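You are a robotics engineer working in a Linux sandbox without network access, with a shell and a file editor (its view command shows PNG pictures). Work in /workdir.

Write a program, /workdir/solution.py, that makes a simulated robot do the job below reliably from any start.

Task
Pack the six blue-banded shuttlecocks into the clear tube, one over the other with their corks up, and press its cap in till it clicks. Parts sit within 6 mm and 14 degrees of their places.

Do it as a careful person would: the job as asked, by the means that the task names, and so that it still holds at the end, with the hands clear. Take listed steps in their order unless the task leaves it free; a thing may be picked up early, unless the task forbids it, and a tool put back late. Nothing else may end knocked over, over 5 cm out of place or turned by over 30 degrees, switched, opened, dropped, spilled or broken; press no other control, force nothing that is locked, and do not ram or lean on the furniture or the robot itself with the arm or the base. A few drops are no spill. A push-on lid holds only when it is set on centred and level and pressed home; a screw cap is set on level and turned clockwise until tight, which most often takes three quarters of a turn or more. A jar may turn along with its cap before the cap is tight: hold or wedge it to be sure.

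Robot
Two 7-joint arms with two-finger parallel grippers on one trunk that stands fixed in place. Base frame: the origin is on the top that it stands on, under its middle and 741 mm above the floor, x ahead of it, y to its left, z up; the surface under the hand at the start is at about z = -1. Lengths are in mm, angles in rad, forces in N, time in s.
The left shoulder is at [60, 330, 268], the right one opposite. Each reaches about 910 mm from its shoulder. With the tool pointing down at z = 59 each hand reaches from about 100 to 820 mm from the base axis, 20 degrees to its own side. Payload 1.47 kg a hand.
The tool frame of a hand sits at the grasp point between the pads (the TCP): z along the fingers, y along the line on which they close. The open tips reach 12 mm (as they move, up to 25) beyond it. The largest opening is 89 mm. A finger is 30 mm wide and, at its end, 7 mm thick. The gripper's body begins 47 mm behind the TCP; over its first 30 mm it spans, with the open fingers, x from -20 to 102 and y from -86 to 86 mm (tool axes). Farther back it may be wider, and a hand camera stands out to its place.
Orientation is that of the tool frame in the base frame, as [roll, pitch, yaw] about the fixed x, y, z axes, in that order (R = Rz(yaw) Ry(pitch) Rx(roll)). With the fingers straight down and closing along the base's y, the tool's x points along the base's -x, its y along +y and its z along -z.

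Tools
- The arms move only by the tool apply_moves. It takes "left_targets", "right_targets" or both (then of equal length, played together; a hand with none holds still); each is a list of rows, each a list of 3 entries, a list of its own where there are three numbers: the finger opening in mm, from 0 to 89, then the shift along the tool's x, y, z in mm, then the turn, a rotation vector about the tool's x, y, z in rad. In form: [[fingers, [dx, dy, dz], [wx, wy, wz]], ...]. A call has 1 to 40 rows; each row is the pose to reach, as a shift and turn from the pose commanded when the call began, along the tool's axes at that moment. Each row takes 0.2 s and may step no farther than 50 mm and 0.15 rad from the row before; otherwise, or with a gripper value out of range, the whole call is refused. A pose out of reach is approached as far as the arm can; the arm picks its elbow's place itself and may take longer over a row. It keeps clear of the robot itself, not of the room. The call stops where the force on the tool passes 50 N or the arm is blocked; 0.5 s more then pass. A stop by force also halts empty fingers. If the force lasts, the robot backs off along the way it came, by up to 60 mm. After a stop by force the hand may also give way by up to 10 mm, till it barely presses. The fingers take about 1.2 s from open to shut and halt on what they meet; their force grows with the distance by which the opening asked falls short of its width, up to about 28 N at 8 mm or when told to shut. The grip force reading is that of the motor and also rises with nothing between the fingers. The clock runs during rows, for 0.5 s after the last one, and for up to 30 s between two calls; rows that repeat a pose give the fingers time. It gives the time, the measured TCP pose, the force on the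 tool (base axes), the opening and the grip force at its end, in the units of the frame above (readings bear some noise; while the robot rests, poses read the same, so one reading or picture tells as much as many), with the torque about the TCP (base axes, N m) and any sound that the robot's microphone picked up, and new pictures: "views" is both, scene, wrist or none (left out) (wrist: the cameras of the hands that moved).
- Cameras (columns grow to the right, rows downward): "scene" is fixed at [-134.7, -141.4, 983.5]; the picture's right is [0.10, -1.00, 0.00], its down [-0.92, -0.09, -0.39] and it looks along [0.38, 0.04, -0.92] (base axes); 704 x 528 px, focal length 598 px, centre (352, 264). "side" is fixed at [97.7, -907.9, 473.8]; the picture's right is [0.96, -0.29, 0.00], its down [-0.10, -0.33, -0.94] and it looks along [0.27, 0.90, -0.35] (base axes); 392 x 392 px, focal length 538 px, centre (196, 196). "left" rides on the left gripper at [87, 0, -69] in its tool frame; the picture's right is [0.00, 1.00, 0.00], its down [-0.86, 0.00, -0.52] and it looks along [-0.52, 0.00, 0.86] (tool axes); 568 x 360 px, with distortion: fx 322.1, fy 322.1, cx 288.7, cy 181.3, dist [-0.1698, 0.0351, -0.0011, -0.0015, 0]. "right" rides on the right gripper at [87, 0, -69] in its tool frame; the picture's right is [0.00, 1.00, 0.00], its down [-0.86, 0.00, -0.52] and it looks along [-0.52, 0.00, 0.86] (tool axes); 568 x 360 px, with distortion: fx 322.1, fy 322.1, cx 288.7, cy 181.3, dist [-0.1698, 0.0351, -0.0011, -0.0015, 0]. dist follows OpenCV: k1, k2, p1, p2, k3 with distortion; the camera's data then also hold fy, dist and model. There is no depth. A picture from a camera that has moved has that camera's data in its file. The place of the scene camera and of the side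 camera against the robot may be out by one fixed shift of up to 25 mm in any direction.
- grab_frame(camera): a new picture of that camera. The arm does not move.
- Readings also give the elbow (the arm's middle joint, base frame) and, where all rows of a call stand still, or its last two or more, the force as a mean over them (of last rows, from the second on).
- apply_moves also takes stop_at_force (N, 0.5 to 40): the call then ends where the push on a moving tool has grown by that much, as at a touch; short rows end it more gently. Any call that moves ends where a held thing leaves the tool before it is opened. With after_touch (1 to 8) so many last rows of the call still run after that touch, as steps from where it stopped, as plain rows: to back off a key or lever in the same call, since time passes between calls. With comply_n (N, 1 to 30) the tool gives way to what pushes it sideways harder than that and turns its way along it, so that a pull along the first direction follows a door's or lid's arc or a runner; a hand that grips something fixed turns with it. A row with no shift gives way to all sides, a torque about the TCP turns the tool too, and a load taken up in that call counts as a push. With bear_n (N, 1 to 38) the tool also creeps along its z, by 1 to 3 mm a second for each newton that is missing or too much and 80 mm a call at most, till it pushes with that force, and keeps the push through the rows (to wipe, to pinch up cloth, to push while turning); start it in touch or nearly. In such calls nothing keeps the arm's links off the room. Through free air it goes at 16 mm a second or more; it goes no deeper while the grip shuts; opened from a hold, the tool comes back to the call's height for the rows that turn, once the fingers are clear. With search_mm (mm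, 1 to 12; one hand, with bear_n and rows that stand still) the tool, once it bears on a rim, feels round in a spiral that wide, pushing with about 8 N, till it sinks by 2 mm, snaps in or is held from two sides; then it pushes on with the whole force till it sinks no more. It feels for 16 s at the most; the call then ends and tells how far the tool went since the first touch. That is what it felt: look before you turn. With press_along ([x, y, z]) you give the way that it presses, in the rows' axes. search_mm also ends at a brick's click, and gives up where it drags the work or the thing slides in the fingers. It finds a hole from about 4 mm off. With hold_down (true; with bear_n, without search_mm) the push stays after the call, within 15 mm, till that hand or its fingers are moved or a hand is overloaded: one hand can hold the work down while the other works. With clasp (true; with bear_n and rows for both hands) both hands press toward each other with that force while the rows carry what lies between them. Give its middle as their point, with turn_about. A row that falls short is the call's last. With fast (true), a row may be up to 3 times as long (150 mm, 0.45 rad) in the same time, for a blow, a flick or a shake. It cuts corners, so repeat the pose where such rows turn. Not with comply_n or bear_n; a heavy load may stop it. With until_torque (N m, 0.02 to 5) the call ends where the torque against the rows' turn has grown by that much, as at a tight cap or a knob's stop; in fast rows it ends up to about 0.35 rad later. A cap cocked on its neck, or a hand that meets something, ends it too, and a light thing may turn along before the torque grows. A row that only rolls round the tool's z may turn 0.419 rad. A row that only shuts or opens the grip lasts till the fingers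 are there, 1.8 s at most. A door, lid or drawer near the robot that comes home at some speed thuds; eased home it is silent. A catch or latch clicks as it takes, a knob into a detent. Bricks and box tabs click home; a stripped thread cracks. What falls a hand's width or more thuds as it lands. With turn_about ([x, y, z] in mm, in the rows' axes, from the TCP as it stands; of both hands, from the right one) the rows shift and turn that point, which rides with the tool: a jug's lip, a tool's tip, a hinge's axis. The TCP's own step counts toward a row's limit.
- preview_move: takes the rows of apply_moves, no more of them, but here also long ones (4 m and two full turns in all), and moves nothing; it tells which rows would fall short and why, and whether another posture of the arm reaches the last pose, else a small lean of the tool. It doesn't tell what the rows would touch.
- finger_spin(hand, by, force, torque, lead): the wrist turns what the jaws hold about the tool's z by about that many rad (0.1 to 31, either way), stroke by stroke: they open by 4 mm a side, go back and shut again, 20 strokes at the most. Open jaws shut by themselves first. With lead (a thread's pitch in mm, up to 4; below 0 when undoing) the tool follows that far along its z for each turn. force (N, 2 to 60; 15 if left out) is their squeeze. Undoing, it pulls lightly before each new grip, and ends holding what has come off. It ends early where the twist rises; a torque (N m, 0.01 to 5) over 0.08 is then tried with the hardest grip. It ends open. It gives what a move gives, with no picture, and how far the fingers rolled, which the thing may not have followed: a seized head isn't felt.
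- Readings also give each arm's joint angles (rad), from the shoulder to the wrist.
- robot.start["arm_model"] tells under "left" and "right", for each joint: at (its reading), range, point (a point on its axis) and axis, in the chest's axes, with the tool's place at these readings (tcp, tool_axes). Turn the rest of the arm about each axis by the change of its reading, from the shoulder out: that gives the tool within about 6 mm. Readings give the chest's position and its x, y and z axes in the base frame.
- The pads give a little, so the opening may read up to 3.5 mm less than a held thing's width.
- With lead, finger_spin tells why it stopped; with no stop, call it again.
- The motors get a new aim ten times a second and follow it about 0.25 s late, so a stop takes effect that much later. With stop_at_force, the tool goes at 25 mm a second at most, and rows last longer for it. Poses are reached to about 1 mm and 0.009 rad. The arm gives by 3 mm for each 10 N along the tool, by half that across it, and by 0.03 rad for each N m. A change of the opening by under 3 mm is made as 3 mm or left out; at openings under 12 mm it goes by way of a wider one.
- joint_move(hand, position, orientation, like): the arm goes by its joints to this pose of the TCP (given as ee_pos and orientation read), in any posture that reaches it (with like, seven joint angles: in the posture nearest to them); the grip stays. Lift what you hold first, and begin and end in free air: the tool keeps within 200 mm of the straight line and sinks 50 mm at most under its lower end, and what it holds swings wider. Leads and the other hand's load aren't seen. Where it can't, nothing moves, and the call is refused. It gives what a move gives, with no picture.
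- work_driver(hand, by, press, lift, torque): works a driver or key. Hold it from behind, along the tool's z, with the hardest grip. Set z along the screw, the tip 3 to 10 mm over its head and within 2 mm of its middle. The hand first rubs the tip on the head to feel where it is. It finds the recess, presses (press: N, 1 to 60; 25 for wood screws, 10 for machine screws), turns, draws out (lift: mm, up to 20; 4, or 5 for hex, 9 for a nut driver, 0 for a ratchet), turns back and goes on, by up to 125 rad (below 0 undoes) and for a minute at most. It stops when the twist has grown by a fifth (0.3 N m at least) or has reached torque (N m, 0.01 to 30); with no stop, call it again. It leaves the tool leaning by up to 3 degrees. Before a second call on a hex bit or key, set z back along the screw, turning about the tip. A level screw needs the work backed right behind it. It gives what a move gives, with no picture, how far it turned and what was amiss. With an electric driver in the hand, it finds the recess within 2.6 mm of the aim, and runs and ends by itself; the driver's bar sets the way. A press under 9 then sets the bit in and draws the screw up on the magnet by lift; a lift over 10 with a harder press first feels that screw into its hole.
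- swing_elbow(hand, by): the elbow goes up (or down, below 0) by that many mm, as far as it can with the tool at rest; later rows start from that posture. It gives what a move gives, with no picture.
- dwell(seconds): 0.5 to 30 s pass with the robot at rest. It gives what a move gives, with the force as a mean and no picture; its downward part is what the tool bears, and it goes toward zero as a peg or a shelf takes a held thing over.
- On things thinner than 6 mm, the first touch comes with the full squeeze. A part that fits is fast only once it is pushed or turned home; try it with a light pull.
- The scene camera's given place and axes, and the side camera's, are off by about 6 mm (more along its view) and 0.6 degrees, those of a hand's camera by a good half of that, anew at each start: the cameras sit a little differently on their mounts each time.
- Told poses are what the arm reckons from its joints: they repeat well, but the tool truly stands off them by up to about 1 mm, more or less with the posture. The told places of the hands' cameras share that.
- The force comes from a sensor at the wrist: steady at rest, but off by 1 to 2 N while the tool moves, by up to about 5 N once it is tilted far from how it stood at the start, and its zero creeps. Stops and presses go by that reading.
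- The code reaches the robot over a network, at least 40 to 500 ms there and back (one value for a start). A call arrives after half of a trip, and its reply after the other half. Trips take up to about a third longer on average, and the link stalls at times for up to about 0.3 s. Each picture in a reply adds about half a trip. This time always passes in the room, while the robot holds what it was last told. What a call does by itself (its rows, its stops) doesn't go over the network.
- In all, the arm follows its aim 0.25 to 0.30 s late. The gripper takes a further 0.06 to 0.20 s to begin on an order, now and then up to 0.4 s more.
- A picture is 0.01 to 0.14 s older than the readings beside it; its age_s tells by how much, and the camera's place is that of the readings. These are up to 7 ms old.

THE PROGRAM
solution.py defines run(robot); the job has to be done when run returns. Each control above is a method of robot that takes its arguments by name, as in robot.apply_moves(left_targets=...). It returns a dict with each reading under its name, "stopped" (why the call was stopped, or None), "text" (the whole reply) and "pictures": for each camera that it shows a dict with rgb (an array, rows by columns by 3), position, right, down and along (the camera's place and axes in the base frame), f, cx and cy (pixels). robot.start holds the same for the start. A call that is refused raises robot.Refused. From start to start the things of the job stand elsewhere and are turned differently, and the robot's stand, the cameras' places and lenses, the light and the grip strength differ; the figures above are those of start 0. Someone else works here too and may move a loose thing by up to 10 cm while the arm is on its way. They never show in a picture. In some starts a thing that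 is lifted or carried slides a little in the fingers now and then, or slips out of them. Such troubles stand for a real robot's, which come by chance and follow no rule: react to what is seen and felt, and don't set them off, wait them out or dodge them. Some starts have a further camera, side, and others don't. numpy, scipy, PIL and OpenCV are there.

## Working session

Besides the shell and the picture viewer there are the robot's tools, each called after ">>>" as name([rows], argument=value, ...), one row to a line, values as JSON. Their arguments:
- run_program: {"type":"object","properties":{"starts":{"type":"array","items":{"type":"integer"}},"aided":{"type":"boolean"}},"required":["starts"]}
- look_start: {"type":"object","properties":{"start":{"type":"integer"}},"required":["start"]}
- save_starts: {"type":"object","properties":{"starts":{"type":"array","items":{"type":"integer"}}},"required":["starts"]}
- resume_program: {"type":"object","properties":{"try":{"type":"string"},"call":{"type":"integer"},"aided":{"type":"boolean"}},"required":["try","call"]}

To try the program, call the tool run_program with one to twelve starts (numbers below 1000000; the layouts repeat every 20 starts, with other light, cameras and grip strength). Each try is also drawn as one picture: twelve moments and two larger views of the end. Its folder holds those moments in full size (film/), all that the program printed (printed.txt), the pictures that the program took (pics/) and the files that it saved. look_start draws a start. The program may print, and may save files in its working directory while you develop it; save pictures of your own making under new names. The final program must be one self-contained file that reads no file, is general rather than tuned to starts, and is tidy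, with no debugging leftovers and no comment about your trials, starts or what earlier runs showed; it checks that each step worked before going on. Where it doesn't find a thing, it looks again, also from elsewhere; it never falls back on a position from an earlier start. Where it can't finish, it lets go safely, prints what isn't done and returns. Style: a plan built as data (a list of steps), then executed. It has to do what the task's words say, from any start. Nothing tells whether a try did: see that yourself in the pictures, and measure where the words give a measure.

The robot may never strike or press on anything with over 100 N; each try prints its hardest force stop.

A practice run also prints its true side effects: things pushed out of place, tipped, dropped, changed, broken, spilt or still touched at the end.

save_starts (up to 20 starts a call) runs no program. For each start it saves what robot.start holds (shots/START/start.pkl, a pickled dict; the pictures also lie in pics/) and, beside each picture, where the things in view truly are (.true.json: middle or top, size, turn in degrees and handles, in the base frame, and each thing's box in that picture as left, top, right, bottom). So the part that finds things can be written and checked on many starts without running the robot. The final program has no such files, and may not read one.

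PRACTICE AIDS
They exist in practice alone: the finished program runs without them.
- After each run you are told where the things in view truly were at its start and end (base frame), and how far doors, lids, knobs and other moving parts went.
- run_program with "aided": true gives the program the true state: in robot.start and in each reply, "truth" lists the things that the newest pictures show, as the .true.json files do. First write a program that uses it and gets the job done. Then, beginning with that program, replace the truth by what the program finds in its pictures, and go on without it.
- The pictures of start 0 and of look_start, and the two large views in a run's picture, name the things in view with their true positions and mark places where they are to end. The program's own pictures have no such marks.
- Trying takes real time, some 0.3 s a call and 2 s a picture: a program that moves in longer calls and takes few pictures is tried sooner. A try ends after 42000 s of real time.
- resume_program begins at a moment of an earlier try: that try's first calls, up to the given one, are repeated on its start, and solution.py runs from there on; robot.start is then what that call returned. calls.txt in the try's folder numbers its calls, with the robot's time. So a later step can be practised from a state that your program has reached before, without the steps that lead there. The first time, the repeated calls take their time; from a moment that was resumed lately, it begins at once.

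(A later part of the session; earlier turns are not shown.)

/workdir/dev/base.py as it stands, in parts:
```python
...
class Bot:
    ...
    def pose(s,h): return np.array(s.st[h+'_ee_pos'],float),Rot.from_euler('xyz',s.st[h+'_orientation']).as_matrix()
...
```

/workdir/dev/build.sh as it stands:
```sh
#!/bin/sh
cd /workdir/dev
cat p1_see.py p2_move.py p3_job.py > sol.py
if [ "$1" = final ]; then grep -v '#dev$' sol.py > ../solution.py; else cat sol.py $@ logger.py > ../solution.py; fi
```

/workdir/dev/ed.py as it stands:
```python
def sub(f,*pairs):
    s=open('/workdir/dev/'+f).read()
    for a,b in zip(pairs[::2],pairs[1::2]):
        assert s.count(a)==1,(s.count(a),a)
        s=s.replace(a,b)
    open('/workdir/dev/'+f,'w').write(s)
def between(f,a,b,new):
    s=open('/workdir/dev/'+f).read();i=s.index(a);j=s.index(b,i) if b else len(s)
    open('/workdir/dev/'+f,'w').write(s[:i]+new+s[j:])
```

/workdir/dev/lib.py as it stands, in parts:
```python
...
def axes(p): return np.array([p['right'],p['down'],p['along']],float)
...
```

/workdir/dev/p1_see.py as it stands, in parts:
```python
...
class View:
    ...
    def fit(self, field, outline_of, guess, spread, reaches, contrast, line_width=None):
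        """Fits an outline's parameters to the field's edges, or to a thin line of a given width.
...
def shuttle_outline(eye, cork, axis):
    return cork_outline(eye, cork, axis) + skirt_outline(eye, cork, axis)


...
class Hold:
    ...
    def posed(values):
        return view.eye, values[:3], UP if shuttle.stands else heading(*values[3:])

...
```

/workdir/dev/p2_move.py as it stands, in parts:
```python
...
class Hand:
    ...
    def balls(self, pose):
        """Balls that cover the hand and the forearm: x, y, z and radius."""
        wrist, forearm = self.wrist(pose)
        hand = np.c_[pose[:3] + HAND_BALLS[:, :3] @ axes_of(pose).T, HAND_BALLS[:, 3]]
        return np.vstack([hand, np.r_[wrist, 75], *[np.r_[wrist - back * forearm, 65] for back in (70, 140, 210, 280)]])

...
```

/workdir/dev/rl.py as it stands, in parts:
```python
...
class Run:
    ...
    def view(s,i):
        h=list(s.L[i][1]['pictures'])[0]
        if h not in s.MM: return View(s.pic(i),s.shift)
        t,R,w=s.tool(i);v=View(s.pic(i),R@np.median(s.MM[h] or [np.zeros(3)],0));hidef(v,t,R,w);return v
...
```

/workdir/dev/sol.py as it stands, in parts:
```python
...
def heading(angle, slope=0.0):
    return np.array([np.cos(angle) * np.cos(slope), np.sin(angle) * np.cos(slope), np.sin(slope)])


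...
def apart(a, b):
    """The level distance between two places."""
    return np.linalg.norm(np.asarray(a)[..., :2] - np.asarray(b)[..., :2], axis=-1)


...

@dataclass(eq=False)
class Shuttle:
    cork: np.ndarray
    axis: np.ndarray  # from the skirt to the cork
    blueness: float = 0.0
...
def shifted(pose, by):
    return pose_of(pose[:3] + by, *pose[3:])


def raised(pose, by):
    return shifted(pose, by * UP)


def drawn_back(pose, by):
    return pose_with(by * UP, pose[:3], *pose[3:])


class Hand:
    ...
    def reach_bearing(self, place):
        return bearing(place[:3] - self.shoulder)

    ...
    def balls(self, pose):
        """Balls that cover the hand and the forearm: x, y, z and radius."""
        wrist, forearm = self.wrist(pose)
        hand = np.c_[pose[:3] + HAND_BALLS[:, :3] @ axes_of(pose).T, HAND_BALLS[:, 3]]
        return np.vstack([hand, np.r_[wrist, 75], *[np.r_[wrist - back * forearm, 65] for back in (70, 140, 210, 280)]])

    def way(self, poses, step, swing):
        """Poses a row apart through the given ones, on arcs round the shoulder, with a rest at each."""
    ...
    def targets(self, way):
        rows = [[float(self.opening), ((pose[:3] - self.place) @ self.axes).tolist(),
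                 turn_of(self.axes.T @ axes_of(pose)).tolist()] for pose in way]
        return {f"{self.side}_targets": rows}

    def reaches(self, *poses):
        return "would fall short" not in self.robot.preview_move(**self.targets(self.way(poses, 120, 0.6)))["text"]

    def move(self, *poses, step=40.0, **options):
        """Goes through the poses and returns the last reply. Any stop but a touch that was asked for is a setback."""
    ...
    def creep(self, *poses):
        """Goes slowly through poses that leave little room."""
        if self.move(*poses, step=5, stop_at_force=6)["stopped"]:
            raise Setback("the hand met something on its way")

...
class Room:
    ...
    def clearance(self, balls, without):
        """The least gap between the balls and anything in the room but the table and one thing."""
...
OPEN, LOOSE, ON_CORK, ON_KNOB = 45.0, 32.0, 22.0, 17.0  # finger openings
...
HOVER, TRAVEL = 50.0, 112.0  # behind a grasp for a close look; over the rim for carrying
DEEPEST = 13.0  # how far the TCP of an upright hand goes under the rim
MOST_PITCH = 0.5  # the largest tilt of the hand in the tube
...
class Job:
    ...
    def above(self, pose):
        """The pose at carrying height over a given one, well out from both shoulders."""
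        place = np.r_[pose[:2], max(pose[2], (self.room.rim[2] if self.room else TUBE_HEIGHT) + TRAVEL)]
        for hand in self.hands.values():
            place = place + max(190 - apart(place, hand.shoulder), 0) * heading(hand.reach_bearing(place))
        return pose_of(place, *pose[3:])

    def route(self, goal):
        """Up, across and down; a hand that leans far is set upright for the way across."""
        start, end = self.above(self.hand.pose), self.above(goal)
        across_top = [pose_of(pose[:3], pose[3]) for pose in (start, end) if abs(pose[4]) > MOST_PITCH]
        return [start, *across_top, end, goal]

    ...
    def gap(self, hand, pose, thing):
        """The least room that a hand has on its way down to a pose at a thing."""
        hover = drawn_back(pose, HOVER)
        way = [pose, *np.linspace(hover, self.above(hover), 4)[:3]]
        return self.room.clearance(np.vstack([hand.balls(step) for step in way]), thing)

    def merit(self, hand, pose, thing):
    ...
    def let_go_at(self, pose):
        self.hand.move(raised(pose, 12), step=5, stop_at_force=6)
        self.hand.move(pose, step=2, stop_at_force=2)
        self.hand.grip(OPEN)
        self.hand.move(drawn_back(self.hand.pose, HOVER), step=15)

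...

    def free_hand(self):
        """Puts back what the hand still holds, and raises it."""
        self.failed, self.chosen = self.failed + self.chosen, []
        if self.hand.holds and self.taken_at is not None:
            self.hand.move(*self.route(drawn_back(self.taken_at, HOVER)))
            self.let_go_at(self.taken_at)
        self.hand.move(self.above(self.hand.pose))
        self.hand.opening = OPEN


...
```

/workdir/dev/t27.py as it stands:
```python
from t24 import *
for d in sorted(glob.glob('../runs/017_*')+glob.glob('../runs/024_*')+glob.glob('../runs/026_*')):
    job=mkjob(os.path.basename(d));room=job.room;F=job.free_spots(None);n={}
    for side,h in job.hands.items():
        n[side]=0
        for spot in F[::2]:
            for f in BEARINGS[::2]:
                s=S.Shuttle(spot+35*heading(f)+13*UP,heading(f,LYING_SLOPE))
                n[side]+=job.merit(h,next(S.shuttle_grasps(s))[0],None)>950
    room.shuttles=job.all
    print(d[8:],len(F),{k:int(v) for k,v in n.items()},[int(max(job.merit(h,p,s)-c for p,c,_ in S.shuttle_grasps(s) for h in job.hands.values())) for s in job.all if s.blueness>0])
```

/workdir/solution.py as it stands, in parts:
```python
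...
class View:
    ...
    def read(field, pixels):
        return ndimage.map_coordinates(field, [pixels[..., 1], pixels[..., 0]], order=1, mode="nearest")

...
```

```bash
cd /workdir/dev && grep -c leant ../runs/030*/full.txt; ./rep.sh 030 | cut -c1-250; ./build.sh final; cd ..; python -m pyflakes solution.py 2>&1 | head; python - <<'P'
import ast,re
s=open('/workdir/solution.py').read();t=ast.parse(s)
names=set()
for n in ast.walk(t):
    if isinstance(n,(ast.FunctionDef,ast.ClassDef)): names.add(n.name)
    if isinstance(n,ast.Name) and isinstance(n.ctx,ast.Store): names.add(n.id)
    if isinstance(n,ast.Attribute) and isinstance(n.ctx,ast.Store): names.add(n.attr)
print('once:',[n for n in names if len(re.findall(r'\b'+n+r'\b',s))<2])
for f in ast.walk(t):
    if isinstance(f,ast.FunctionDef):
        st={n.id for n in ast.walk(f) if isinstance(n,ast.Name) and isinstance(n.ctx,ast.Store)}|{a.arg for a in f.args.args};ld={n.id for n in ast.walk(f) if isinstance(n,ast.Name) and isinstance(n.ctx,ast.Load)}
        if st-ld-{'_','self'}: print(f.name,st-ld)
print(len(s.splitlines()),[i+1 for i,l in enumerate(s.splitlines()) if len(l)>120], re.findall(r'.*print.*',s))
P
```

```text
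../runs/030_start23/full.txt:0
../runs/030_start24/full.txt:0
../runs/030_start28/full.txt:0
../runs/030_start32/full.txt:0
../runs/030_start36/full.txt:0
../runs/030_start37/full.txt:2
../runs/030_start38/full.txt:0
../runs/030_start39/full.txt:0
030_start23 r2 r r r l l4 r r r r r6 r10 r l l l6 l10 l r | lean - - 2 2 1 2 2 1 1 1 | dz 7 sc 0.39 | catch []  | swing 0.8 slide 7 sh 0.72 | thr 0.93 | seat [0.0, 1.2] short 
030_start24 r2 r r r r r r2 r2 r0 r r6 r10 r r6 r6 r10 r r | lean - 1 2 2 0 0 1 2 2 1 2 | dz 11 sc 0.80 | catch [(0.0, 2.3)]  | swing 1.2 slide 1 sh 0.77 | thr 0.98 | seat [-0.5, 0.2]  
030_start28 r2 r2 r4 r r r2 r r l6 l10 l | lean - 2 2 3 1 1 2 1 1 1 1 1 1 | dz 5 sc 0.79 | catch []  | swing 2.4 slide 4 sh 0.71 | thr 0.93 | seat [] short 
030_start32 r r r2 r r r r2 r2 l6 l10 l r4 r5 r5 r2 r2 l6 l10 l r | lean - 1 2 2 1 1 0 1 1 1 0 0 0 0 | dz 9 sc 0.69 | catch []  | swing 0.6 slide 1 sh 0.77 | thr 0.91 | seat [0.0, 1.1] short 
030_start36 r r r r l l2 r r r6 r10 r l0 l l6 l10 l r | lean - 0 3 3 3 2 3 8 6 6 5 1 | dz 6 sc 0.79 | catch []  | swing 0.5 slide 0 sh 0.73 | thr 0.92 | seat [0.5, 0.6] short 
030_start37 r l r r r r r l2 l2 l6 l10 l r6 r6 r | lean - 1 1 2 1 1 1 2 7 5 1 | dz 4 sc 0.69 | catch []  | swing 0.5 slide 0 sh 0.69 | thr 0.87 | seat [0.8, 1.0] short 
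030_start38 r r r l l2 r r r r r r r r6 r10 r r6 r6 r6 l l l6 l10 l r | lean - 1 1 5 1 1 1 1 1 1 1 0 0 | dz 8 sc 0.78 | catch []  | swing 0.7 slide 1 sh 0.76 | thr 0.95 | seat [-0.5, 0.4] short 
030_start39 r r4 r r r r r5 r5 r6 r10 r r r r6 r10 r r6 r6 r | lean - 1 1 1 1 1 0 1 1 1 | dz 6 sc 0.89 | catch []  | swing 0.7 slide 1 sh 0.73 | thr 0.89 | seat [-0.2, 0.7] short 
python3.13: No module named pyflakes
once: []
1196 [396, 1114] ['            print(f"{step.what}: {setback}")', '            print("Not done:", "; ".join(left.what for left in PLAN[number:]))', '    print("Done: the shuttlecocks are packed and the cap has clicked home.")']
```

```bash
cd /workdir/dev && grep -B4 -A2 leant ../runs/030_start37/full.txt | cut -c1-240; grep -B5 "did not shut" ../runs/030_start38/full.txt | cut -c1-170; sed -n '396p;1114p' ../solution.py
```

```text
   # 163 394.5 hover_at_best/creep l [177.9, -272.8, 68.0] f0.22 t-0.25 F [0.0, 0.4, 0.1] w 44.5 q [1.1 0.6 0.3 1.7 0.2 0.7 1.4] 
   # 164 pic 42 pack_next/pick_shuttle ['left']
      fit [ 169.9 -286.7    0.7] [-2.1 -2.7  0. ] [-2.82, 1.0, 0.4]
   # 165 398.4 take/creep l [168.0, -282.6, 32.0] f0.29 t-0.25 F [0.0, 0.7, -0.1] w 44.5 q [1.1 0.7 0.3 1.7 0.2 0.6 1.4] 
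   # 166 401.0 pick_shuttle/take l [166.7, -287.9, 25.4] f0.29 t-0.24 F [0.0, 0.5, 0.1] w 44.5 q [1.1 0.7 0.3 1.7 0.1 0.6 1.5] ['the left forearm leant on something, up to 14 N']
   # 167 402.7 take/grip l [165.9, -287.3, 25.1] f0.29 t-0.24 F [-0.7, -0.9, 6.2] w 26.0 q [1.1 0.7 0.2 1.7 0.1 0.6 1.5] ['the left forearm leant on something, up to 14 N']
      chose left [295.4 107.6  26.4] [4.19, -0.25, 0.0] 2032 of 41 gap 32 roll 0.8
   # 169 412.0 lay_down/hover_at_best l [290.6, 99.5, 71.5] f-2.10 t-0.26 F [-0.2, -0.2, 0.0] w 26.0 q [ 0.7 -0.1  0.2  2.7 -0.3  0.7 -0.9] 
   # 214 444.6 take/creep r [309.7, 259.4, 39.2] f0.50 t0.60 F [-0.9, 0.4, 0.1] w 44.4 q [ 1.4  0.7 -0.3  1.9 -0.9  0.3  1.6] 
   # 215 446.5 pick_shuttle/take r [312.7, 259.8, 33.7] f0.49 t0.60 F [0.1, -0.8, 0.2] w 44.4 q [ 1.4  0.7 -0.3  1.8 -0.9  0.3  1.6] ['TOUCH']
   # 216 447.6 pick_shuttle/take r [311.7, 260.4, 36.0] f0.49 t0.60 F [-0.5, -0.4, 0.2] w 44.4 q [ 1.4  0.7 -0.3  1.8 -0.9  0.3  1.6] 
   # 217 449.7 take/grip r [311.7, 260.4, 35.9] f0.49 t0.60 F [-0.5, 0.3, 0.1] w 24.0 q [ 1.4  0.7 -0.3  1.8 -0.9  0.3  1.6] 
   # 218 451.1 take/grip r [311.8, 260.2, 35.9] f0.49 t0.60 F [-0.2, -0.6, 0.3] w 45.2 q [ 1.4  0.7 -0.3  1.8 -0.9  0.3  1.6] 
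pack shuttlecock 6: the fingers did not shut on it as they should
--
   # 237 498.0 take/creep r [309.5, 259.6, 39.3] f0.48 t0.60 F [-0.8, 0.0, 0.2] w 45.2 q [ 1.3  0.7 -0.   1.8 -1.1  0.4  1.7] 
   # 238 499.4 pick_shuttle/take r [310.3, 260.3, 36.3] f0.48 t0.60 F [-0.3, -0.2, -0.1] w 45.2 q [ 1.3  0.7 -0.   1.8 -1.1  0.4  1.7] ['TOUCH']
   # 239 500.4 pick_shuttle/take r [310.0, 260.5, 39.1] f0.48 t0.60 F [-0.8, -0.1, 0.0] w 45.2 q [ 1.3  0.7 -0.   1.8 -1.1  0.4  1.7] 
   # 240 502.1 take/grip r [310.0, 260.4, 38.9] f0.48 t0.60 F [-0.7, 0.0, -0.1] w 21.9 q [ 1.3  0.7 -0.   1.8 -1.1  0.4  1.7] 
   # 241 503.6 take/grip r [310.0, 260.4, 38.8] f0.48 t0.60 F [-0.6, -0.1, 0.1] w 45.2 q [ 1.3  0.7 -0.   1.8 -1.1  0.4  1.7] 
pack shuttlecock 6: the fingers did not shut on it as they should
--
   # 260 549.4 take/creep r [309.6, 259.8, 38.6] f0.49 t0.60 F [-0.7, 0.1, -0.1] w 45.2 q [ 1.2  0.7  0.1  1.8 -1.2  0.5  1.7] 
   # 261 551.0 pick_shuttle/take r [311.6, 260.0, 34.8] f0.48 t0.60 F [-0.2, -0.8, 0.3] w 44.9 q [ 1.2  0.7  0.1  1.8 -1.2  0.5  1.8] ['TOUCH']
   # 262 552.0 pick_shuttle/take r [310.7, 260.6, 37.0] f0.49 t0.60 F [-0.7, -0.6, 0.1] w 45.2 q [ 1.2  0.7  0.1  1.8 -1.2  0.5  1.7] 
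   # 263 554.0 take/grip r [311.1, 260.6, 37.1] f0.48 t0.60 F [-0.5, -0.1, 0.0] w 23.1 q [ 1.2  0.7  0.1  1.8 -1.2  0.5  1.7] 
   # 264 555.5 take/grip r [311.1, 260.6, 37.1] f0.48 t0.60 F [-0.4, -0.1, 0.0] w 45.2 q [ 1.2  0.7  0.1  1.8 -1.2  0.5  1.7] 
pack shuttlecock 6: the fingers did not shut on it as they should
        guess, _ = view.fit(view.light, lambda v: shuttle_outline(*posed(v)), guess, (5, 5, 0, 0.2, 0), (14, 6, 3), 0.05)
        seen = fit_cap(view, hand.place + hand.axes @ hold.point, (5, 1, 5, 0.1), hand.axes @ hold.axis, hand.axes[:, 1])
```

```bash
cd /workdir/dev && python - <<'P'
from ed import *
sub('p2_move.py','np.r_[wrist, 75]','np.r_[wrist, 83]')
sub('p1_see.py','''        guess, _ = view.fit(view.light, lambda v: shuttle_outline(*posed(v)), guess, (5, 5, 0, 0.2, 0), (14, 6, 3), 0.05)
''','''        guess, _ = view.fit(view.light, lambda v: shuttle_outline(*posed(v)), guess, (5, 5, 0, 0.2, 0),
                            (14, 6, 3), 0.05)
''')
sub('p3_job.py','''hand.axes @ hold.point, (5, 1, 5, 0.1), hand.axes @ hold.axis, hand.axes[:, 1])''','''hand.axes @ hold.point, (5, 1, 5, 0.1),
                       axis=hand.axes @ hold.axis, hinge=hand.axes[:, 1])''')
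P
./build.sh final; python t27.py | cut -c1-100; cp ../solution.py final_v1.py
```

```text
017_start10 8 {'left': 6, 'right': 5} [1006, 1011, 1024, 1024, 1024, 1006]
017_start11 12 {'left': 12, 'right': 5} [1006, 1005, 1024, 1007, 1024, 1023]
017_start12 10 {'left': 4, 'right': 2} [1013, 1002, 1024, 1024, 1009, 1015]
017_start13 14 {'left': 15, 'right': 10} [1005, 1006, 1003, 1024, 1024, 1024]
017_start6 9 {'left': 8, 'right': 6} [989, 988, 1023, 1024, 1009, 1024]
017_start8 10 {'left': 2, 'right': 0} [990, 987, 1024, 1024, 1024, 980]
017_start9 10 {'left': 5, 'right': 5} [1012, 1009, 1023, 1023, 1024, 1024]
024_start14 9 {'left': 9, 'right': 5} [1024, 1024, 1006, 989, 1023, 1024]
024_start15 11 {'left': 5, 'right': 3} [1005, 1016, 1024, 1024, 1010, 1013]
024_start16 7 {'left': 5, 'right': 2} [1006, 1007, 1024, 1009, 1023, 1024]
024_start17 10 {'left': 3, 'right': 0} [993, 1004, 1020, 1024, 1009, 1024]
024_start18 12 {'left': 9, 'right': 9} [1005, 1006, 1024, 1009, 1024, 1024]
024_start19 10 {'left': 5, 'right': 6} [995, 1003, 1024, 997, 1024, 1024]
024_start28 9 {'left': 2, 'right': 1} [987, 990, 1024, 982, 1024, 1024]
024_start33 15 {'left': 18, 'right': 8} [1005, 1006, 1024, 1024, 1003, 1024]
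026_start18 12 {'left': 10, 'right': 9} [1005, 1006, 1024, 1009, 1024, 1024]
026_start21 9 {'left': 16, 'right': 11} [990, 978, 1020, 1024, 1022, 1024]
026_start23 12 {'left': 5, 'right': 5} [1006, 1009, 993, 1024, 1024, 1024]
026_start24 12 {'left': 8, 'right': 11} [1006, 989, 1024, 1010, 1024, 1024]
026_start26 9 {'left': 9, 'right': 7} [989, 985, 1023, 1008, 1024, 1024]
026_start27 7 {'left': 7, 'right': 7} [1022, 1021, 995, 1008, 1011, 1024]
```

>>> run_program(starts=[40,41,42,43,44,45,46,47,48,49])

```text
start 40: the program ran to its end; ended at 380 s after 197 calls; force stops 0; side effects: none; picture: runs/031_start40/film.png
truly, at the start (base frame, mm): 
truly, at the end (base frame, mm): blue-banded shuttlecock middle [362.0, -138.0, 101.0], turned -127.0 degrees; blue-banded shuttlecock middle [361.0, -139.0, 126.0], turned -53.0 degrees; blue-banded shuttlecock middle [360.0, -139.0, 176.0], turned 37.0 degrees; blue-banded shuttlecock middle [361.0, -139.0, 76.0], turned 102.0 degrees; blue-banded shuttlecock middle [361.0, -139.0, 51.0], turned -73.0 degrees; blue-banded shuttlecock middle [361.0, -138.0, 151.0], turned -120.0 degrees; blue tube cap middle [361.0, -138.0, 238.0], turned -97.0 degrees; bare shuttlecock head middle [337.0, 412.0, 50.0], turned -90.0 degrees; green-banded shuttlecock middle [278.0, -364.0, 39.0], turned 145.0 degrees; leaflet middle [576.0, 413.0, 130.0], turned -90.0 degrees; flight feather middle [359.0, 305.0, 34.0], turned 0.0 degrees; flight feather middle [297.0, 304.0, 34.0], turned 0.0 degrees; flight feather middle [358.0, 273.0, 34.0], turned 0.0 degrees
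pack shuttlecock 2: stopped in row 2 (left hand): the held thing left the tool; the commanded pose is now the measured one
set the cap on the tube: the cap is not where it was
Done: the shuttlecocks are packed and the cap has clicked home.

start 41: the program ran to its end; ended at 417 s after 190 calls; force stops 0; side effects: none; picture: runs/031_start41/film.png
truly, at the start (base frame, mm): 
truly, at the end (base frame, mm): blue-banded shuttlecock middle [311.0, -138.0, 73.0], turned -152.0 degrees; blue-banded shuttlecock middle [310.0, -138.0, 173.0], turned -68.0 degrees; blue-banded shuttlecock middle [311.0, -138.0, 123.0], turned 13.0 degrees; blue-banded shuttlecock middle [311.0, -138.0, 98.0], turned 63.0 degrees; blue-banded shuttlecock middle [311.0, -138.0, 48.0], turned -104.0 degrees; blue-banded shuttlecock middle [311.0, -138.0, 148.0], turned -145.0 degrees; blue tube cap middle [310.0, -138.0, 234.0], turned 118.0 degrees; bare shuttlecock head middle [416.0, 402.0, 47.0], turned -103.0 degrees; spoilt feather middle [394.0, -626.0, 10.0], turned -103.0 degrees; spoilt feather middle [417.0, -635.0, 10.0], turned -100.0 degrees; waste tray middle [422.0, -648.0, 21.0], turned -103.0 degrees; flight feather middle [352.0, 306.0, 31.0], turned -13.0 degrees; spoilt feather middle [432.0, -643.0, 10.0], turned -103.0 degrees; green-banded shuttlecock middle [176.0, -338.0, 36.0], turned 132.0 degrees; spoilt feather middle [454.0, -652.0, 10.0], turned -100.0 degrees
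Done: the shuttlecocks are packed and the cap has clicked home.

start 42: the program ran to its end; ended at 352 s after 181 calls; force stops 0; side effects: none; picture: runs/031_start42/film.png
truly, at the start (base frame, mm): 
truly, at the end (base frame, mm): blue-banded shuttlecock middle [347.0, -111.0, 72.0], turned -89.0 degrees; blue-banded shuttlecock middle [347.0, -112.0, 147.0], turned -24.0 degrees; blue-banded shuttlecock middle [348.0, -111.0, 172.0], turned 27.0 degrees; blue-banded shuttlecock middle [348.0, -112.0, 97.0], turned 165.0 degrees; blue-banded shuttlecock middle [347.0, -111.0, 47.0], turned 173.0 degrees; blue-banded shuttlecock middle [347.0, -112.0, 122.0], turned -56.0 degrees; blue tube cap middle [347.0, -112.0, 233.0], turned -134.0 degrees; leaflet middle [513.0, 456.0, 125.0], turned -85.0 degrees; bare shuttlecock head middle [275.0, 433.0, 46.0], turned -85.0 degrees; green-banded shuttlecock middle [283.0, -344.0, 35.0], turned 150.0 degrees; flight feather middle [306.0, 329.0, 29.0], turned 5.0 degrees; flight feather middle [245.0, 323.0, 29.0], turned 5.0 degrees; flight feather middle [308.0, 297.0, 29.0], turned 5.0 degrees
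Done: the shuttlecocks are packed and the cap has clicked home.

start 43: the program ran to its end; ended at 360 s after 182 calls; force stops 0; side effects: none; picture: runs/031_start43/film.png
truly, at the start (base frame, mm): 
truly, at the end (base frame, mm): blue-banded shuttlecock middle [342.0, 29.0, 103.0], turned -62.0 degrees; blue-banded shuttlecock middle [342.0, 27.0, 178.0], turned -58.0 degrees; blue-banded shuttlecock middle [342.0, 28.0, 153.0], turned 17.0 degrees; blue-banded shuttlecock middle [341.0, 29.0, 78.0], turned 77.0 degrees; blue-banded shuttlecock middle [342.0, 28.0, 53.0], turned -158.0 degrees; blue-banded shuttlecock middle [341.0, 29.0, 128.0], turned -96.0 degrees; blue tube cap middle [341.0, 28.0, 239.0], turned 166.0 degrees; leaflet middle [479.0, 603.0, 131.0], turned -82.0 degrees; flight feather middle [278.0, 467.0, 35.0], turned 8.0 degrees; bare shuttlecock head middle [243.0, 569.0, 52.0], turned -82.0 degrees; flight feather middle [282.0, 435.0, 35.0], turned 8.0 degrees; flight feather middle [288.0, 403.0, 35.0], turned 8.0 degrees; flight feather middle [218.0, 457.0, 35.0], turned 8.0 degrees; flight feather middle [223.0, 425.0, 35.0], turned 8.0 degrees; flight feather middle [291.0, 371.0, 35.0], turned 8.0 degrees; flight feather middle [228.0, 395.0, 35.0], turned 8.0 degrees
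Done: the shuttlecocks are packed and the cap has clicked home.

start 44: the program ran to its end; ended at 474 s after 209 calls; force stops 0; side effects: none; picture: runs/031_start44/film.png
truly, at the start (base frame, mm): 
truly, at the end (base frame, mm): blue-banded shuttlecock middle [376.0, -76.0, 102.0], turned -76.0 degrees; blue-banded shuttlecock middle [376.0, -74.0, 177.0], turned -69.0 degrees; blue-banded shuttlecock middle [376.0, -76.0, 152.0], turned 29.0 degrees; blue-banded shuttlecock middle [376.0, -75.0, 78.0], turned 132.0 degrees; blue-banded shuttlecock middle [377.0, -75.0, 53.0], turned -95.0 degrees; blue-banded shuttlecock middle [376.0, -77.0, 127.0], turned -61.0 degrees; blue tube cap middle [376.0, -76.0, 239.0], turned 121.0 degrees; leaflet middle [451.0, 511.0, 131.0], turned -76.0 degrees; bare shuttlecock head middle [220.0, 452.0, 52.0], turned -76.0 degrees; flight feather middle [266.0, 354.0, 35.0], turned 14.0 degrees; green-banded shuttlecock middle [349.0, -315.0, 41.0], turned 159.0 degrees; flight feather middle [282.0, 292.0, 35.0], turned 14.0 degrees
set the cap on the tube: the cap is not where it was
Done: the shuttlecocks are packed and the cap has clicked home.

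start 45: the program ran to its end; ended at 333 s after 177 calls; force stops 0; side effects: none; picture: runs/031_start45/film.png
truly, at the start (base frame, mm): 
truly, at the end (base frame, mm): blue-banded shuttlecock middle [341.0, -148.0, 78.0], turned -100.0 degrees; blue-banded shuttlecock middle [341.0, -149.0, 178.0], turned -85.0 degrees; blue-banded shuttlecock middle [341.0, -148.0, 128.0], turned 27.0 degrees; blue-banded shuttlecock middle [341.0, -147.0, 103.0], turned 24.0 degrees; blue-banded shuttlecock middle [341.0, -148.0, 53.0], turned -131.0 degrees; blue-banded shuttlecock middle [341.0, -148.0, 153.0], turned 180.0 degrees; blue tube cap middle [341.0, -149.0, 239.0], turned 74.0 degrees; bare shuttlecock head middle [368.0, 401.0, 52.0], turned -95.0 degrees; green-banded shuttlecock middle [236.0, -366.0, 41.0], turned 140.0 degrees; flight feather middle [318.0, 297.0, 36.0], turned -5.0 degrees; flight feather middle [379.0, 293.0, 36.0], turned -5.0 degrees; spoilt feather middle [494.0, -619.0, 15.0], turned -95.0 degrees
Done: the shuttlecocks are packed and the cap has clicked home.

start 46: the program ran to its end; ended at 379 s after 192 calls; force stops 0; side effects: none; picture: runs/031_start46/film.png
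truly, at the start (base frame, mm): 
truly, at the end (base frame, mm): blue-banded shuttlecock middle [290.0, -170.0, 75.0], turned -133.0 degrees; blue-banded shuttlecock middle [291.0, -170.0, 174.0], turned -92.0 degrees; blue-banded shuttlecock middle [290.0, -169.0, 149.0], turned 16.0 degrees; blue-banded shuttlecock middle [289.0, -169.0, 99.0], turned 81.0 degrees; blue-banded shuttlecock middle [291.0, -170.0, 50.0], turned -124.0 degrees; blue-banded shuttlecock middle [290.0, -169.0, 124.0], turned -152.0 degrees; blue tube cap middle [290.0, -170.0, 236.0], turned 93.0 degrees; bare shuttlecock head middle [392.0, 370.0, 49.0], turned -103.0 degrees; spoilt feather middle [378.0, -657.0, 12.0], turned -103.0 degrees; green-banded shuttlecock middle [158.0, -371.0, 38.0], turned 132.0 degrees; spoilt feather middle [401.0, -666.0, 12.0], turned -100.0 degrees; waste tray middle [407.0, -679.0, 23.0], turned -103.0 degrees; leaflet middle [464.0, -268.0, 128.0], turned -104.0 degrees; spoilt feather middle [417.0, -674.0, 12.0], turned -103.0 degrees
Done: the shuttlecocks are packed and the cap has clicked home.

start 47: the program ran to its end; ended at 315 s after 161 calls; force stops 0; side effects: club cap is still touched; picture: runs/031_start47/film.png
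truly, at the start (base frame, mm): 
truly, at the end (base frame, mm): 
set the cap on the tube: a pose is out of reach
set the cap on the tube: a pose is out of reach
set the cap on the tube: a pose is out of reach
set the cap on the tube: a pose is out of reach
set the cap on the tube: a pose is out of reach
set the cap on the tube: a pose is out of reach
Not done: set the cap on the tube; press the cap in; take the hands away

start 48: the program ran to its end; ended at 381 s after 196 calls; force stops 0; side effects: none; picture: runs/031_start48/film.png
truly, at the start (base frame, mm): 
truly, at the end (base frame, mm): blue-banded shuttlecock middle [311.0, -199.0, 77.0], turned -125.0 degrees; blue-banded shuttlecock middle [311.0, -198.0, 127.0], turned -64.0 degrees; blue-banded shuttlecock middle [310.0, -199.0, 152.0], turned 57.0 degrees; blue-banded shuttlecock middle [312.0, -198.0, 102.0], turned 104.0 degrees; blue-banded shuttlecock middle [310.0, -198.0, 52.0], turned -65.0 degrees; blue-banded shuttlecock middle [309.0, -199.0, 177.0], turned 132.0 degrees; blue tube cap middle [311.0, -199.0, 238.0], turned 89.0 degrees; leaflet middle [514.0, -369.0, 130.0], turned -99.0 degrees; bare shuttlecock head middle [372.0, 348.0, 51.0], turned -98.0 degrees; green-banded shuttlecock middle [194.0, -409.0, 40.0], turned 137.0 degrees; clear tube middle [311.0, -199.0, 120.0], turned -99.0 degrees; spoilt feather middle [436.0, -678.0, 14.0], turned -98.0 degrees
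Done: the shuttlecocks are packed and the cap has clicked home.

start 49: the program ran to its end; ended at 361 s after 194 calls; force stops 0; side effects: none; picture: runs/031_start49/film.png
truly, at the start (base frame, mm): 
truly, at the end (base frame, mm): blue-banded shuttlecock middle [327.0, -69.0, 101.0], turned -107.0 degrees; blue-banded shuttlecock middle [327.0, -71.0, 176.0], turned -87.0 degrees; blue-banded shuttlecock middle [328.0, -71.0, 151.0], turned 65.0 degrees; blue-banded shuttlecock middle [328.0, -70.0, 126.0], turned 145.0 degrees; blue-banded shuttlecock middle [328.0, -70.0, 51.0], turned 113.0 degrees; blue-banded shuttlecock middle [327.0, -70.0, 76.0], turned -158.0 degrees; blue tube cap middle [327.0, -70.0, 237.0], turned -132.0 degrees; bare shuttlecock head middle [325.0, 481.0, 50.0], turned -92.0 degrees; flight feather middle [342.0, 374.0, 34.0], turned -2.0 degrees; flight feather middle [281.0, 374.0, 34.0], turned -2.0 degrees; leaflet middle [564.0, 473.0, 129.0], turned -92.0 degrees; flight feather middle [340.0, 342.0, 34.0], turned -2.0 degrees; flight feather middle [280.0, 342.0, 34.0], turned -2.0 degrees; flight feather middle [340.0, 310.0, 34.0], turned -2.0 degrees; flight feather middle [280.0, 312.0, 34.0], turned -2.0 degrees; spoilt feather middle [506.0, -531.0, 13.0], turned -92.0 degrees
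set the cap on the tube: the cap is not where it was
Done: the shuttlecocks are packed and the cap has clicked home.
```

```bash
cd /workdir/runs/031_start47 && ls; tail -22 calls.txt | cut -c1-420; ls pics | tail -6
```

```text
calls.txt
film
film.png
pics
printed.txt
solution.py
140 273.5 s grab_frame
141 277.1 s apply_moves
142 277.1 s grab_frame
143 277.3 s grab_frame
144 280.3 s apply_moves
145 280.4 s grab_frame
146 281.7 s apply_moves
147 281.9 s grab_frame
148 292.3 s apply_moves
149 292.4 s preview_move
150 300.9 s apply_moves
151 301.0 s grab_frame
152 304.3 s apply_moves
153 306.3 s apply_moves
154 308.6 s apply_moves
155 310.0 s apply_moves
156 310.9 s apply_moves
157 311.8 s apply_moves
158 312.6 s apply_moves
159 313.5 s apply_moves
160 314.3 s apply_moves
161 315.2 s apply_moves
176_right.json
176_right.png
178_right.json
178_right.png
183_left.json
183_left.png
```

View /workdir/runs/031_start47/film.png

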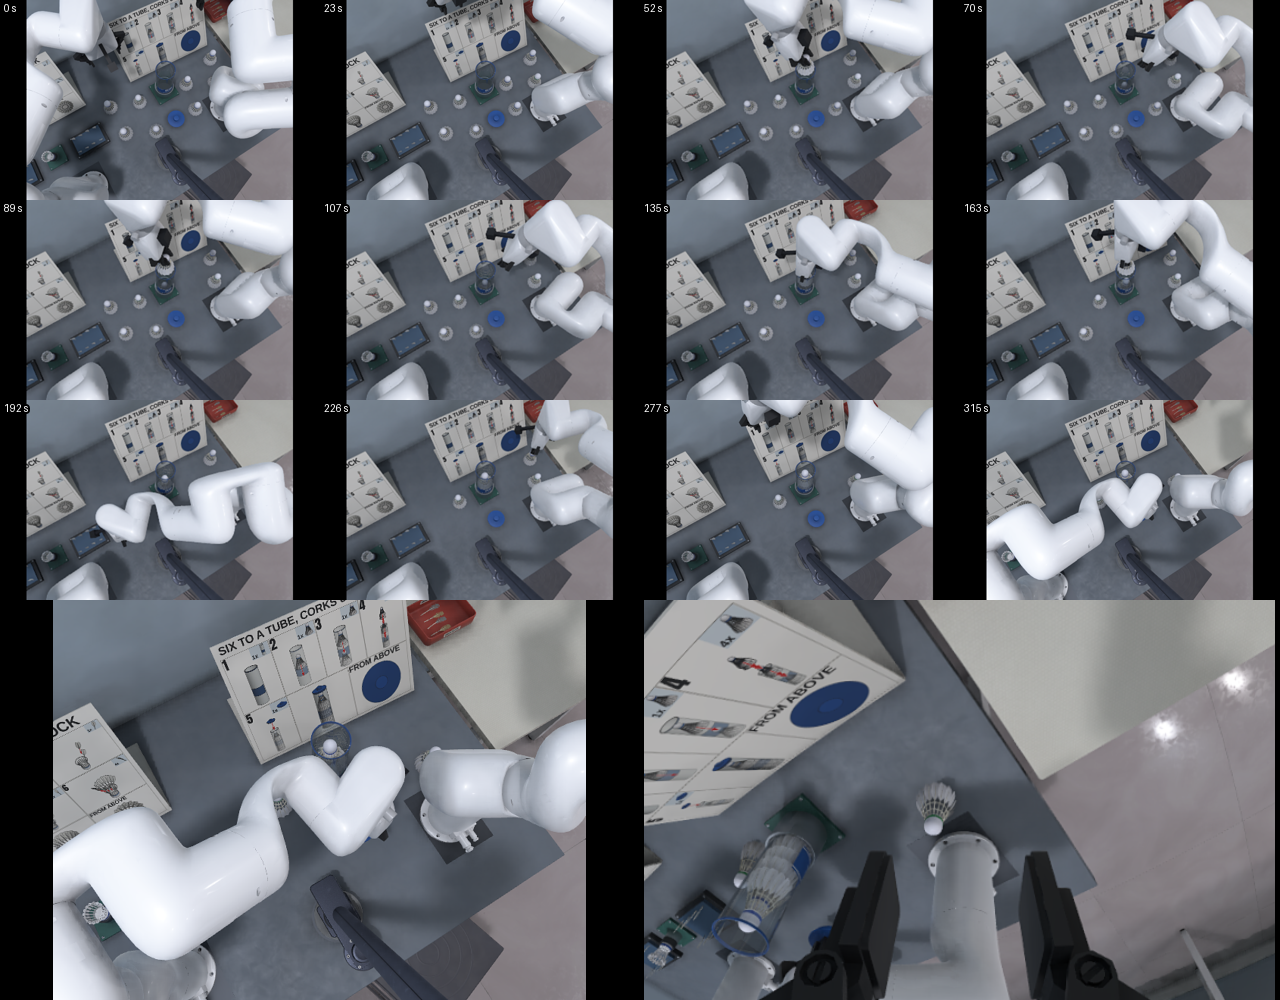

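```bash
cd /workdir/dev && cat > x4.py <<'P'


def run(robot):
    print(robot.start["text"])
    job = Job(robot); hand = job.hand; hand.opening = ON_KNOB
    print(hand.pose, hand.shoulder, job.hands['right'].shoulder, job.above(hand.pose))
    for goal in (job.above(hand.pose), raised(hand.pose, 300), raised(hand.pose, 50)):
        print(robot.preview_move(**hand.targets(hand.way([goal], 40, .13)))["text"])
    print(robot.apply_moves(**hand.targets(hand.way([job.above(hand.pose)], 40, .13)))["text"])
P
(grep -v '#dev$' sol.py; cat x4.py) > ../solution.py
```

```text
(no output)
```

>>> resume_program(try="031_start47", call=154)

```text
start 47: the program ran to its end; ended at 310 s after 4 calls; force stops 0; side effects: club cap is still touched; picture: runs/032_start47/film.png
truly, at the start (base frame, mm): 
truly, at the end (base frame, mm): 
time: 308.6
left_ee_pos: [127.0, -114.9, 37.3]
left_orientation: [3.14, 0.007, -1.309]
left_contact_force: [-0.1, 0.7, -0.2]
left_mean force: [-0.12, 0.52, 0.08]
left_ft_torque: [-0.11, -0.04, 0.01]
left_gripper_width: 23.8
left_grasp_force: 16.5
left_joint angles: [2.135, 0.365, -0.7, 2.299, 0.419, 0.607, -0.192]
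left_elbow: [13.0, 191.9, 526.8]
right_ee_pos: [332.7, -515.8, 418.5]
right_orientation: [3.141, 0.004, -0.599]
right_contact_force: [0.0, -0.4, -0.6]
right_mean force: [0.01, -0.53, -0.54]
right_ft_torque: [0.07, 0.0, 0.0]
right_gripper_width: 44.9
right_grasp_force: 0.1
right_joint angles: [-0.531, -0.445, -0.047, 1.918, -0.019, 1.672, 0.023]
right_elbow: [-9.1, -292.1, 555.1]
left joints allow a turn about the tool's z of: [3.142, -2.618]
chest position: [-0.0, 0.1, 268.0]
chest axes: [[1.0, 0.0, 0.0], [0.0, 1.0, 0.0], [0.0, 0.0, 1.0]]
[ 1.27000000e+02 -1.14900000e+02  3.73000000e+01 -1.30900000e+00
 -7.00000000e-03 -1.59265359e-03] [ 60.  330.1 268. ] [  60.  -329.9  268. ] [ 1.27000000e+02 -1.14900000e+02  3.46000000e+02 -1.30900000e+00
 -7.00000000e-03 -1.59265359e-03]
left hand would fall short: row 4, 5, 6, 7, 8, 9 (row 4: the arm would meet the other arm; short by 26.0 mm and 0.0 rad; another posture of the arm reaches the last pose)
left hand would fall short: row 4, 5, 6, 7, 8, 9 (row 4: the arm would meet the other arm; short by 21.0 mm and 0.0 rad; another posture of the arm reaches the last pose)
every row is in reach
time: 310.4
left_ee_pos: [127.3, -114.4, 165.4]
left_orientation: [3.14, 0.009, -1.309]
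left_contact_force: [-0.3, 0.4, -0.2]
left_ft_torque: [-0.05, -0.05, 0.0]
left_gripper_width: 23.8
left_grasp_force: 16.7
left_joint angles: [2.283, 0.023, -0.867, 2.211, 0.024, 0.923, 0.093]
left_elbow: [64.0, 272.9, 560.0]
left hand out of reach, approached as far as the arm can: row 4 (row 4: the arm would meet the other arm; short by 26.0 mm and 0.0 rad)
right_ee_pos: [332.7, -515.8, 418.5]
right_orientation: [3.141, 0.004, -0.599]
right_contact_force: [0.1, -0.5, -0.5]
right_ft_torque: [0.08, 0.02, 0.01]
right_gripper_width: 44.9
right_grasp_force: 0.1
right_joint angles: [-0.531, -0.445, -0.047, 1.918, -0.019, 1.672, 0.023]
right_elbow: [-9.1, -292.1, 555.1]
left joints allow a turn about the tool's z of: [0.0, -2.967]
chest position: [-0.0, 0.1, 268.0]
chest axes: [[1.0, 0.0, 0.0], [0.0, 1.0, 0.0], [0.0, 0.0, 1.0]]
```

```bash
cd /workdir/dev && python - <<'P'
from ed import *
sub('p3_job.py','''        return self.room.clearance(np.vstack([hand.balls(step) for step in way]), thing)
''','''        balls = np.vstack([hand.balls(step) for step in way])
        idle, = (other for other in self.hands.values() if other is not hand)
        return min(self.room.clearance(balls, thing), np.min(apart(balls, idle.shoulder) - balls[:, 3]) - IDLE_ARM)
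''','''DEEPEST = 13.0''','''IDLE_ARM = 130.0  # the room that a parked arm takes up round its shoulder
DEEPEST = 13.0''')
between('p3_job.py','    def free_hand','''

@dataclass
class Step''','''    def rise(self):
        """Takes the hand up to carrying height, and a little aside where the straight way is barred."""
        hand = self.hand
        try:
            hand.move(self.above(hand.pose))
        except Setback:
            outward = hand.reach_bearing(hand.pose)
            asides = [shifted(hand.pose, -40 * heading(outward + veer)) for veer in (0.0, 1.2, -1.2, np.pi)]
            aside = next((pose for pose in asides if hand.reaches(pose, self.above(pose))), hand.pose)
            hand.creep(aside, self.above(aside))

    def free_hand(self):
        """Puts back what the hand still holds, and raises it."""
        hand = self.hand
        self.failed, self.chosen = self.failed + self.chosen, []
        if hand.holds and self.taken_at is not None:
            if apart(hand.pose, self.taken_at) > 20:
                self.rise()
                hand.move(*self.route(drawn_back(self.taken_at, HOVER)))
            self.let_go_at(self.taken_at)
        self.rise()
        hand.opening = OPEN
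''')
P
cat > x4.py <<'P'


def run(robot):
    job = Job(robot); hand = job.hand; hand.opening = ON_KNOB; job.taken_at = hand.pose
    try: hand.move(job.above(hand.pose))
    except Setback as e: print(e, hand.pose.round(1))
    job.free_hand(); print(hand.pose.round(1), hand.width)
P
./build.sh; (grep -v '#dev$' sol.py; cat x4.py) > ../solution.py
```

```text
(no output)
```

>>> resume_program(try="031_start47", call=154)

```text
start 47: the program ran to its end; ended at 333 s after 9 calls; force stops 0; side effects: none; picture: runs/033_start47/film.png
truly, at the start (base frame, mm): 
truly, at the end (base frame, mm): 
a pose is out of reach [ 127.  -114.7  164.9   -1.3   -0.    -0. ]
[121.8 -74.6 345.8  -1.3  -0.   -0. ] 44.9
```

```bash
cd /workdir/dev && ./build.sh
```

```text
(no output)
```

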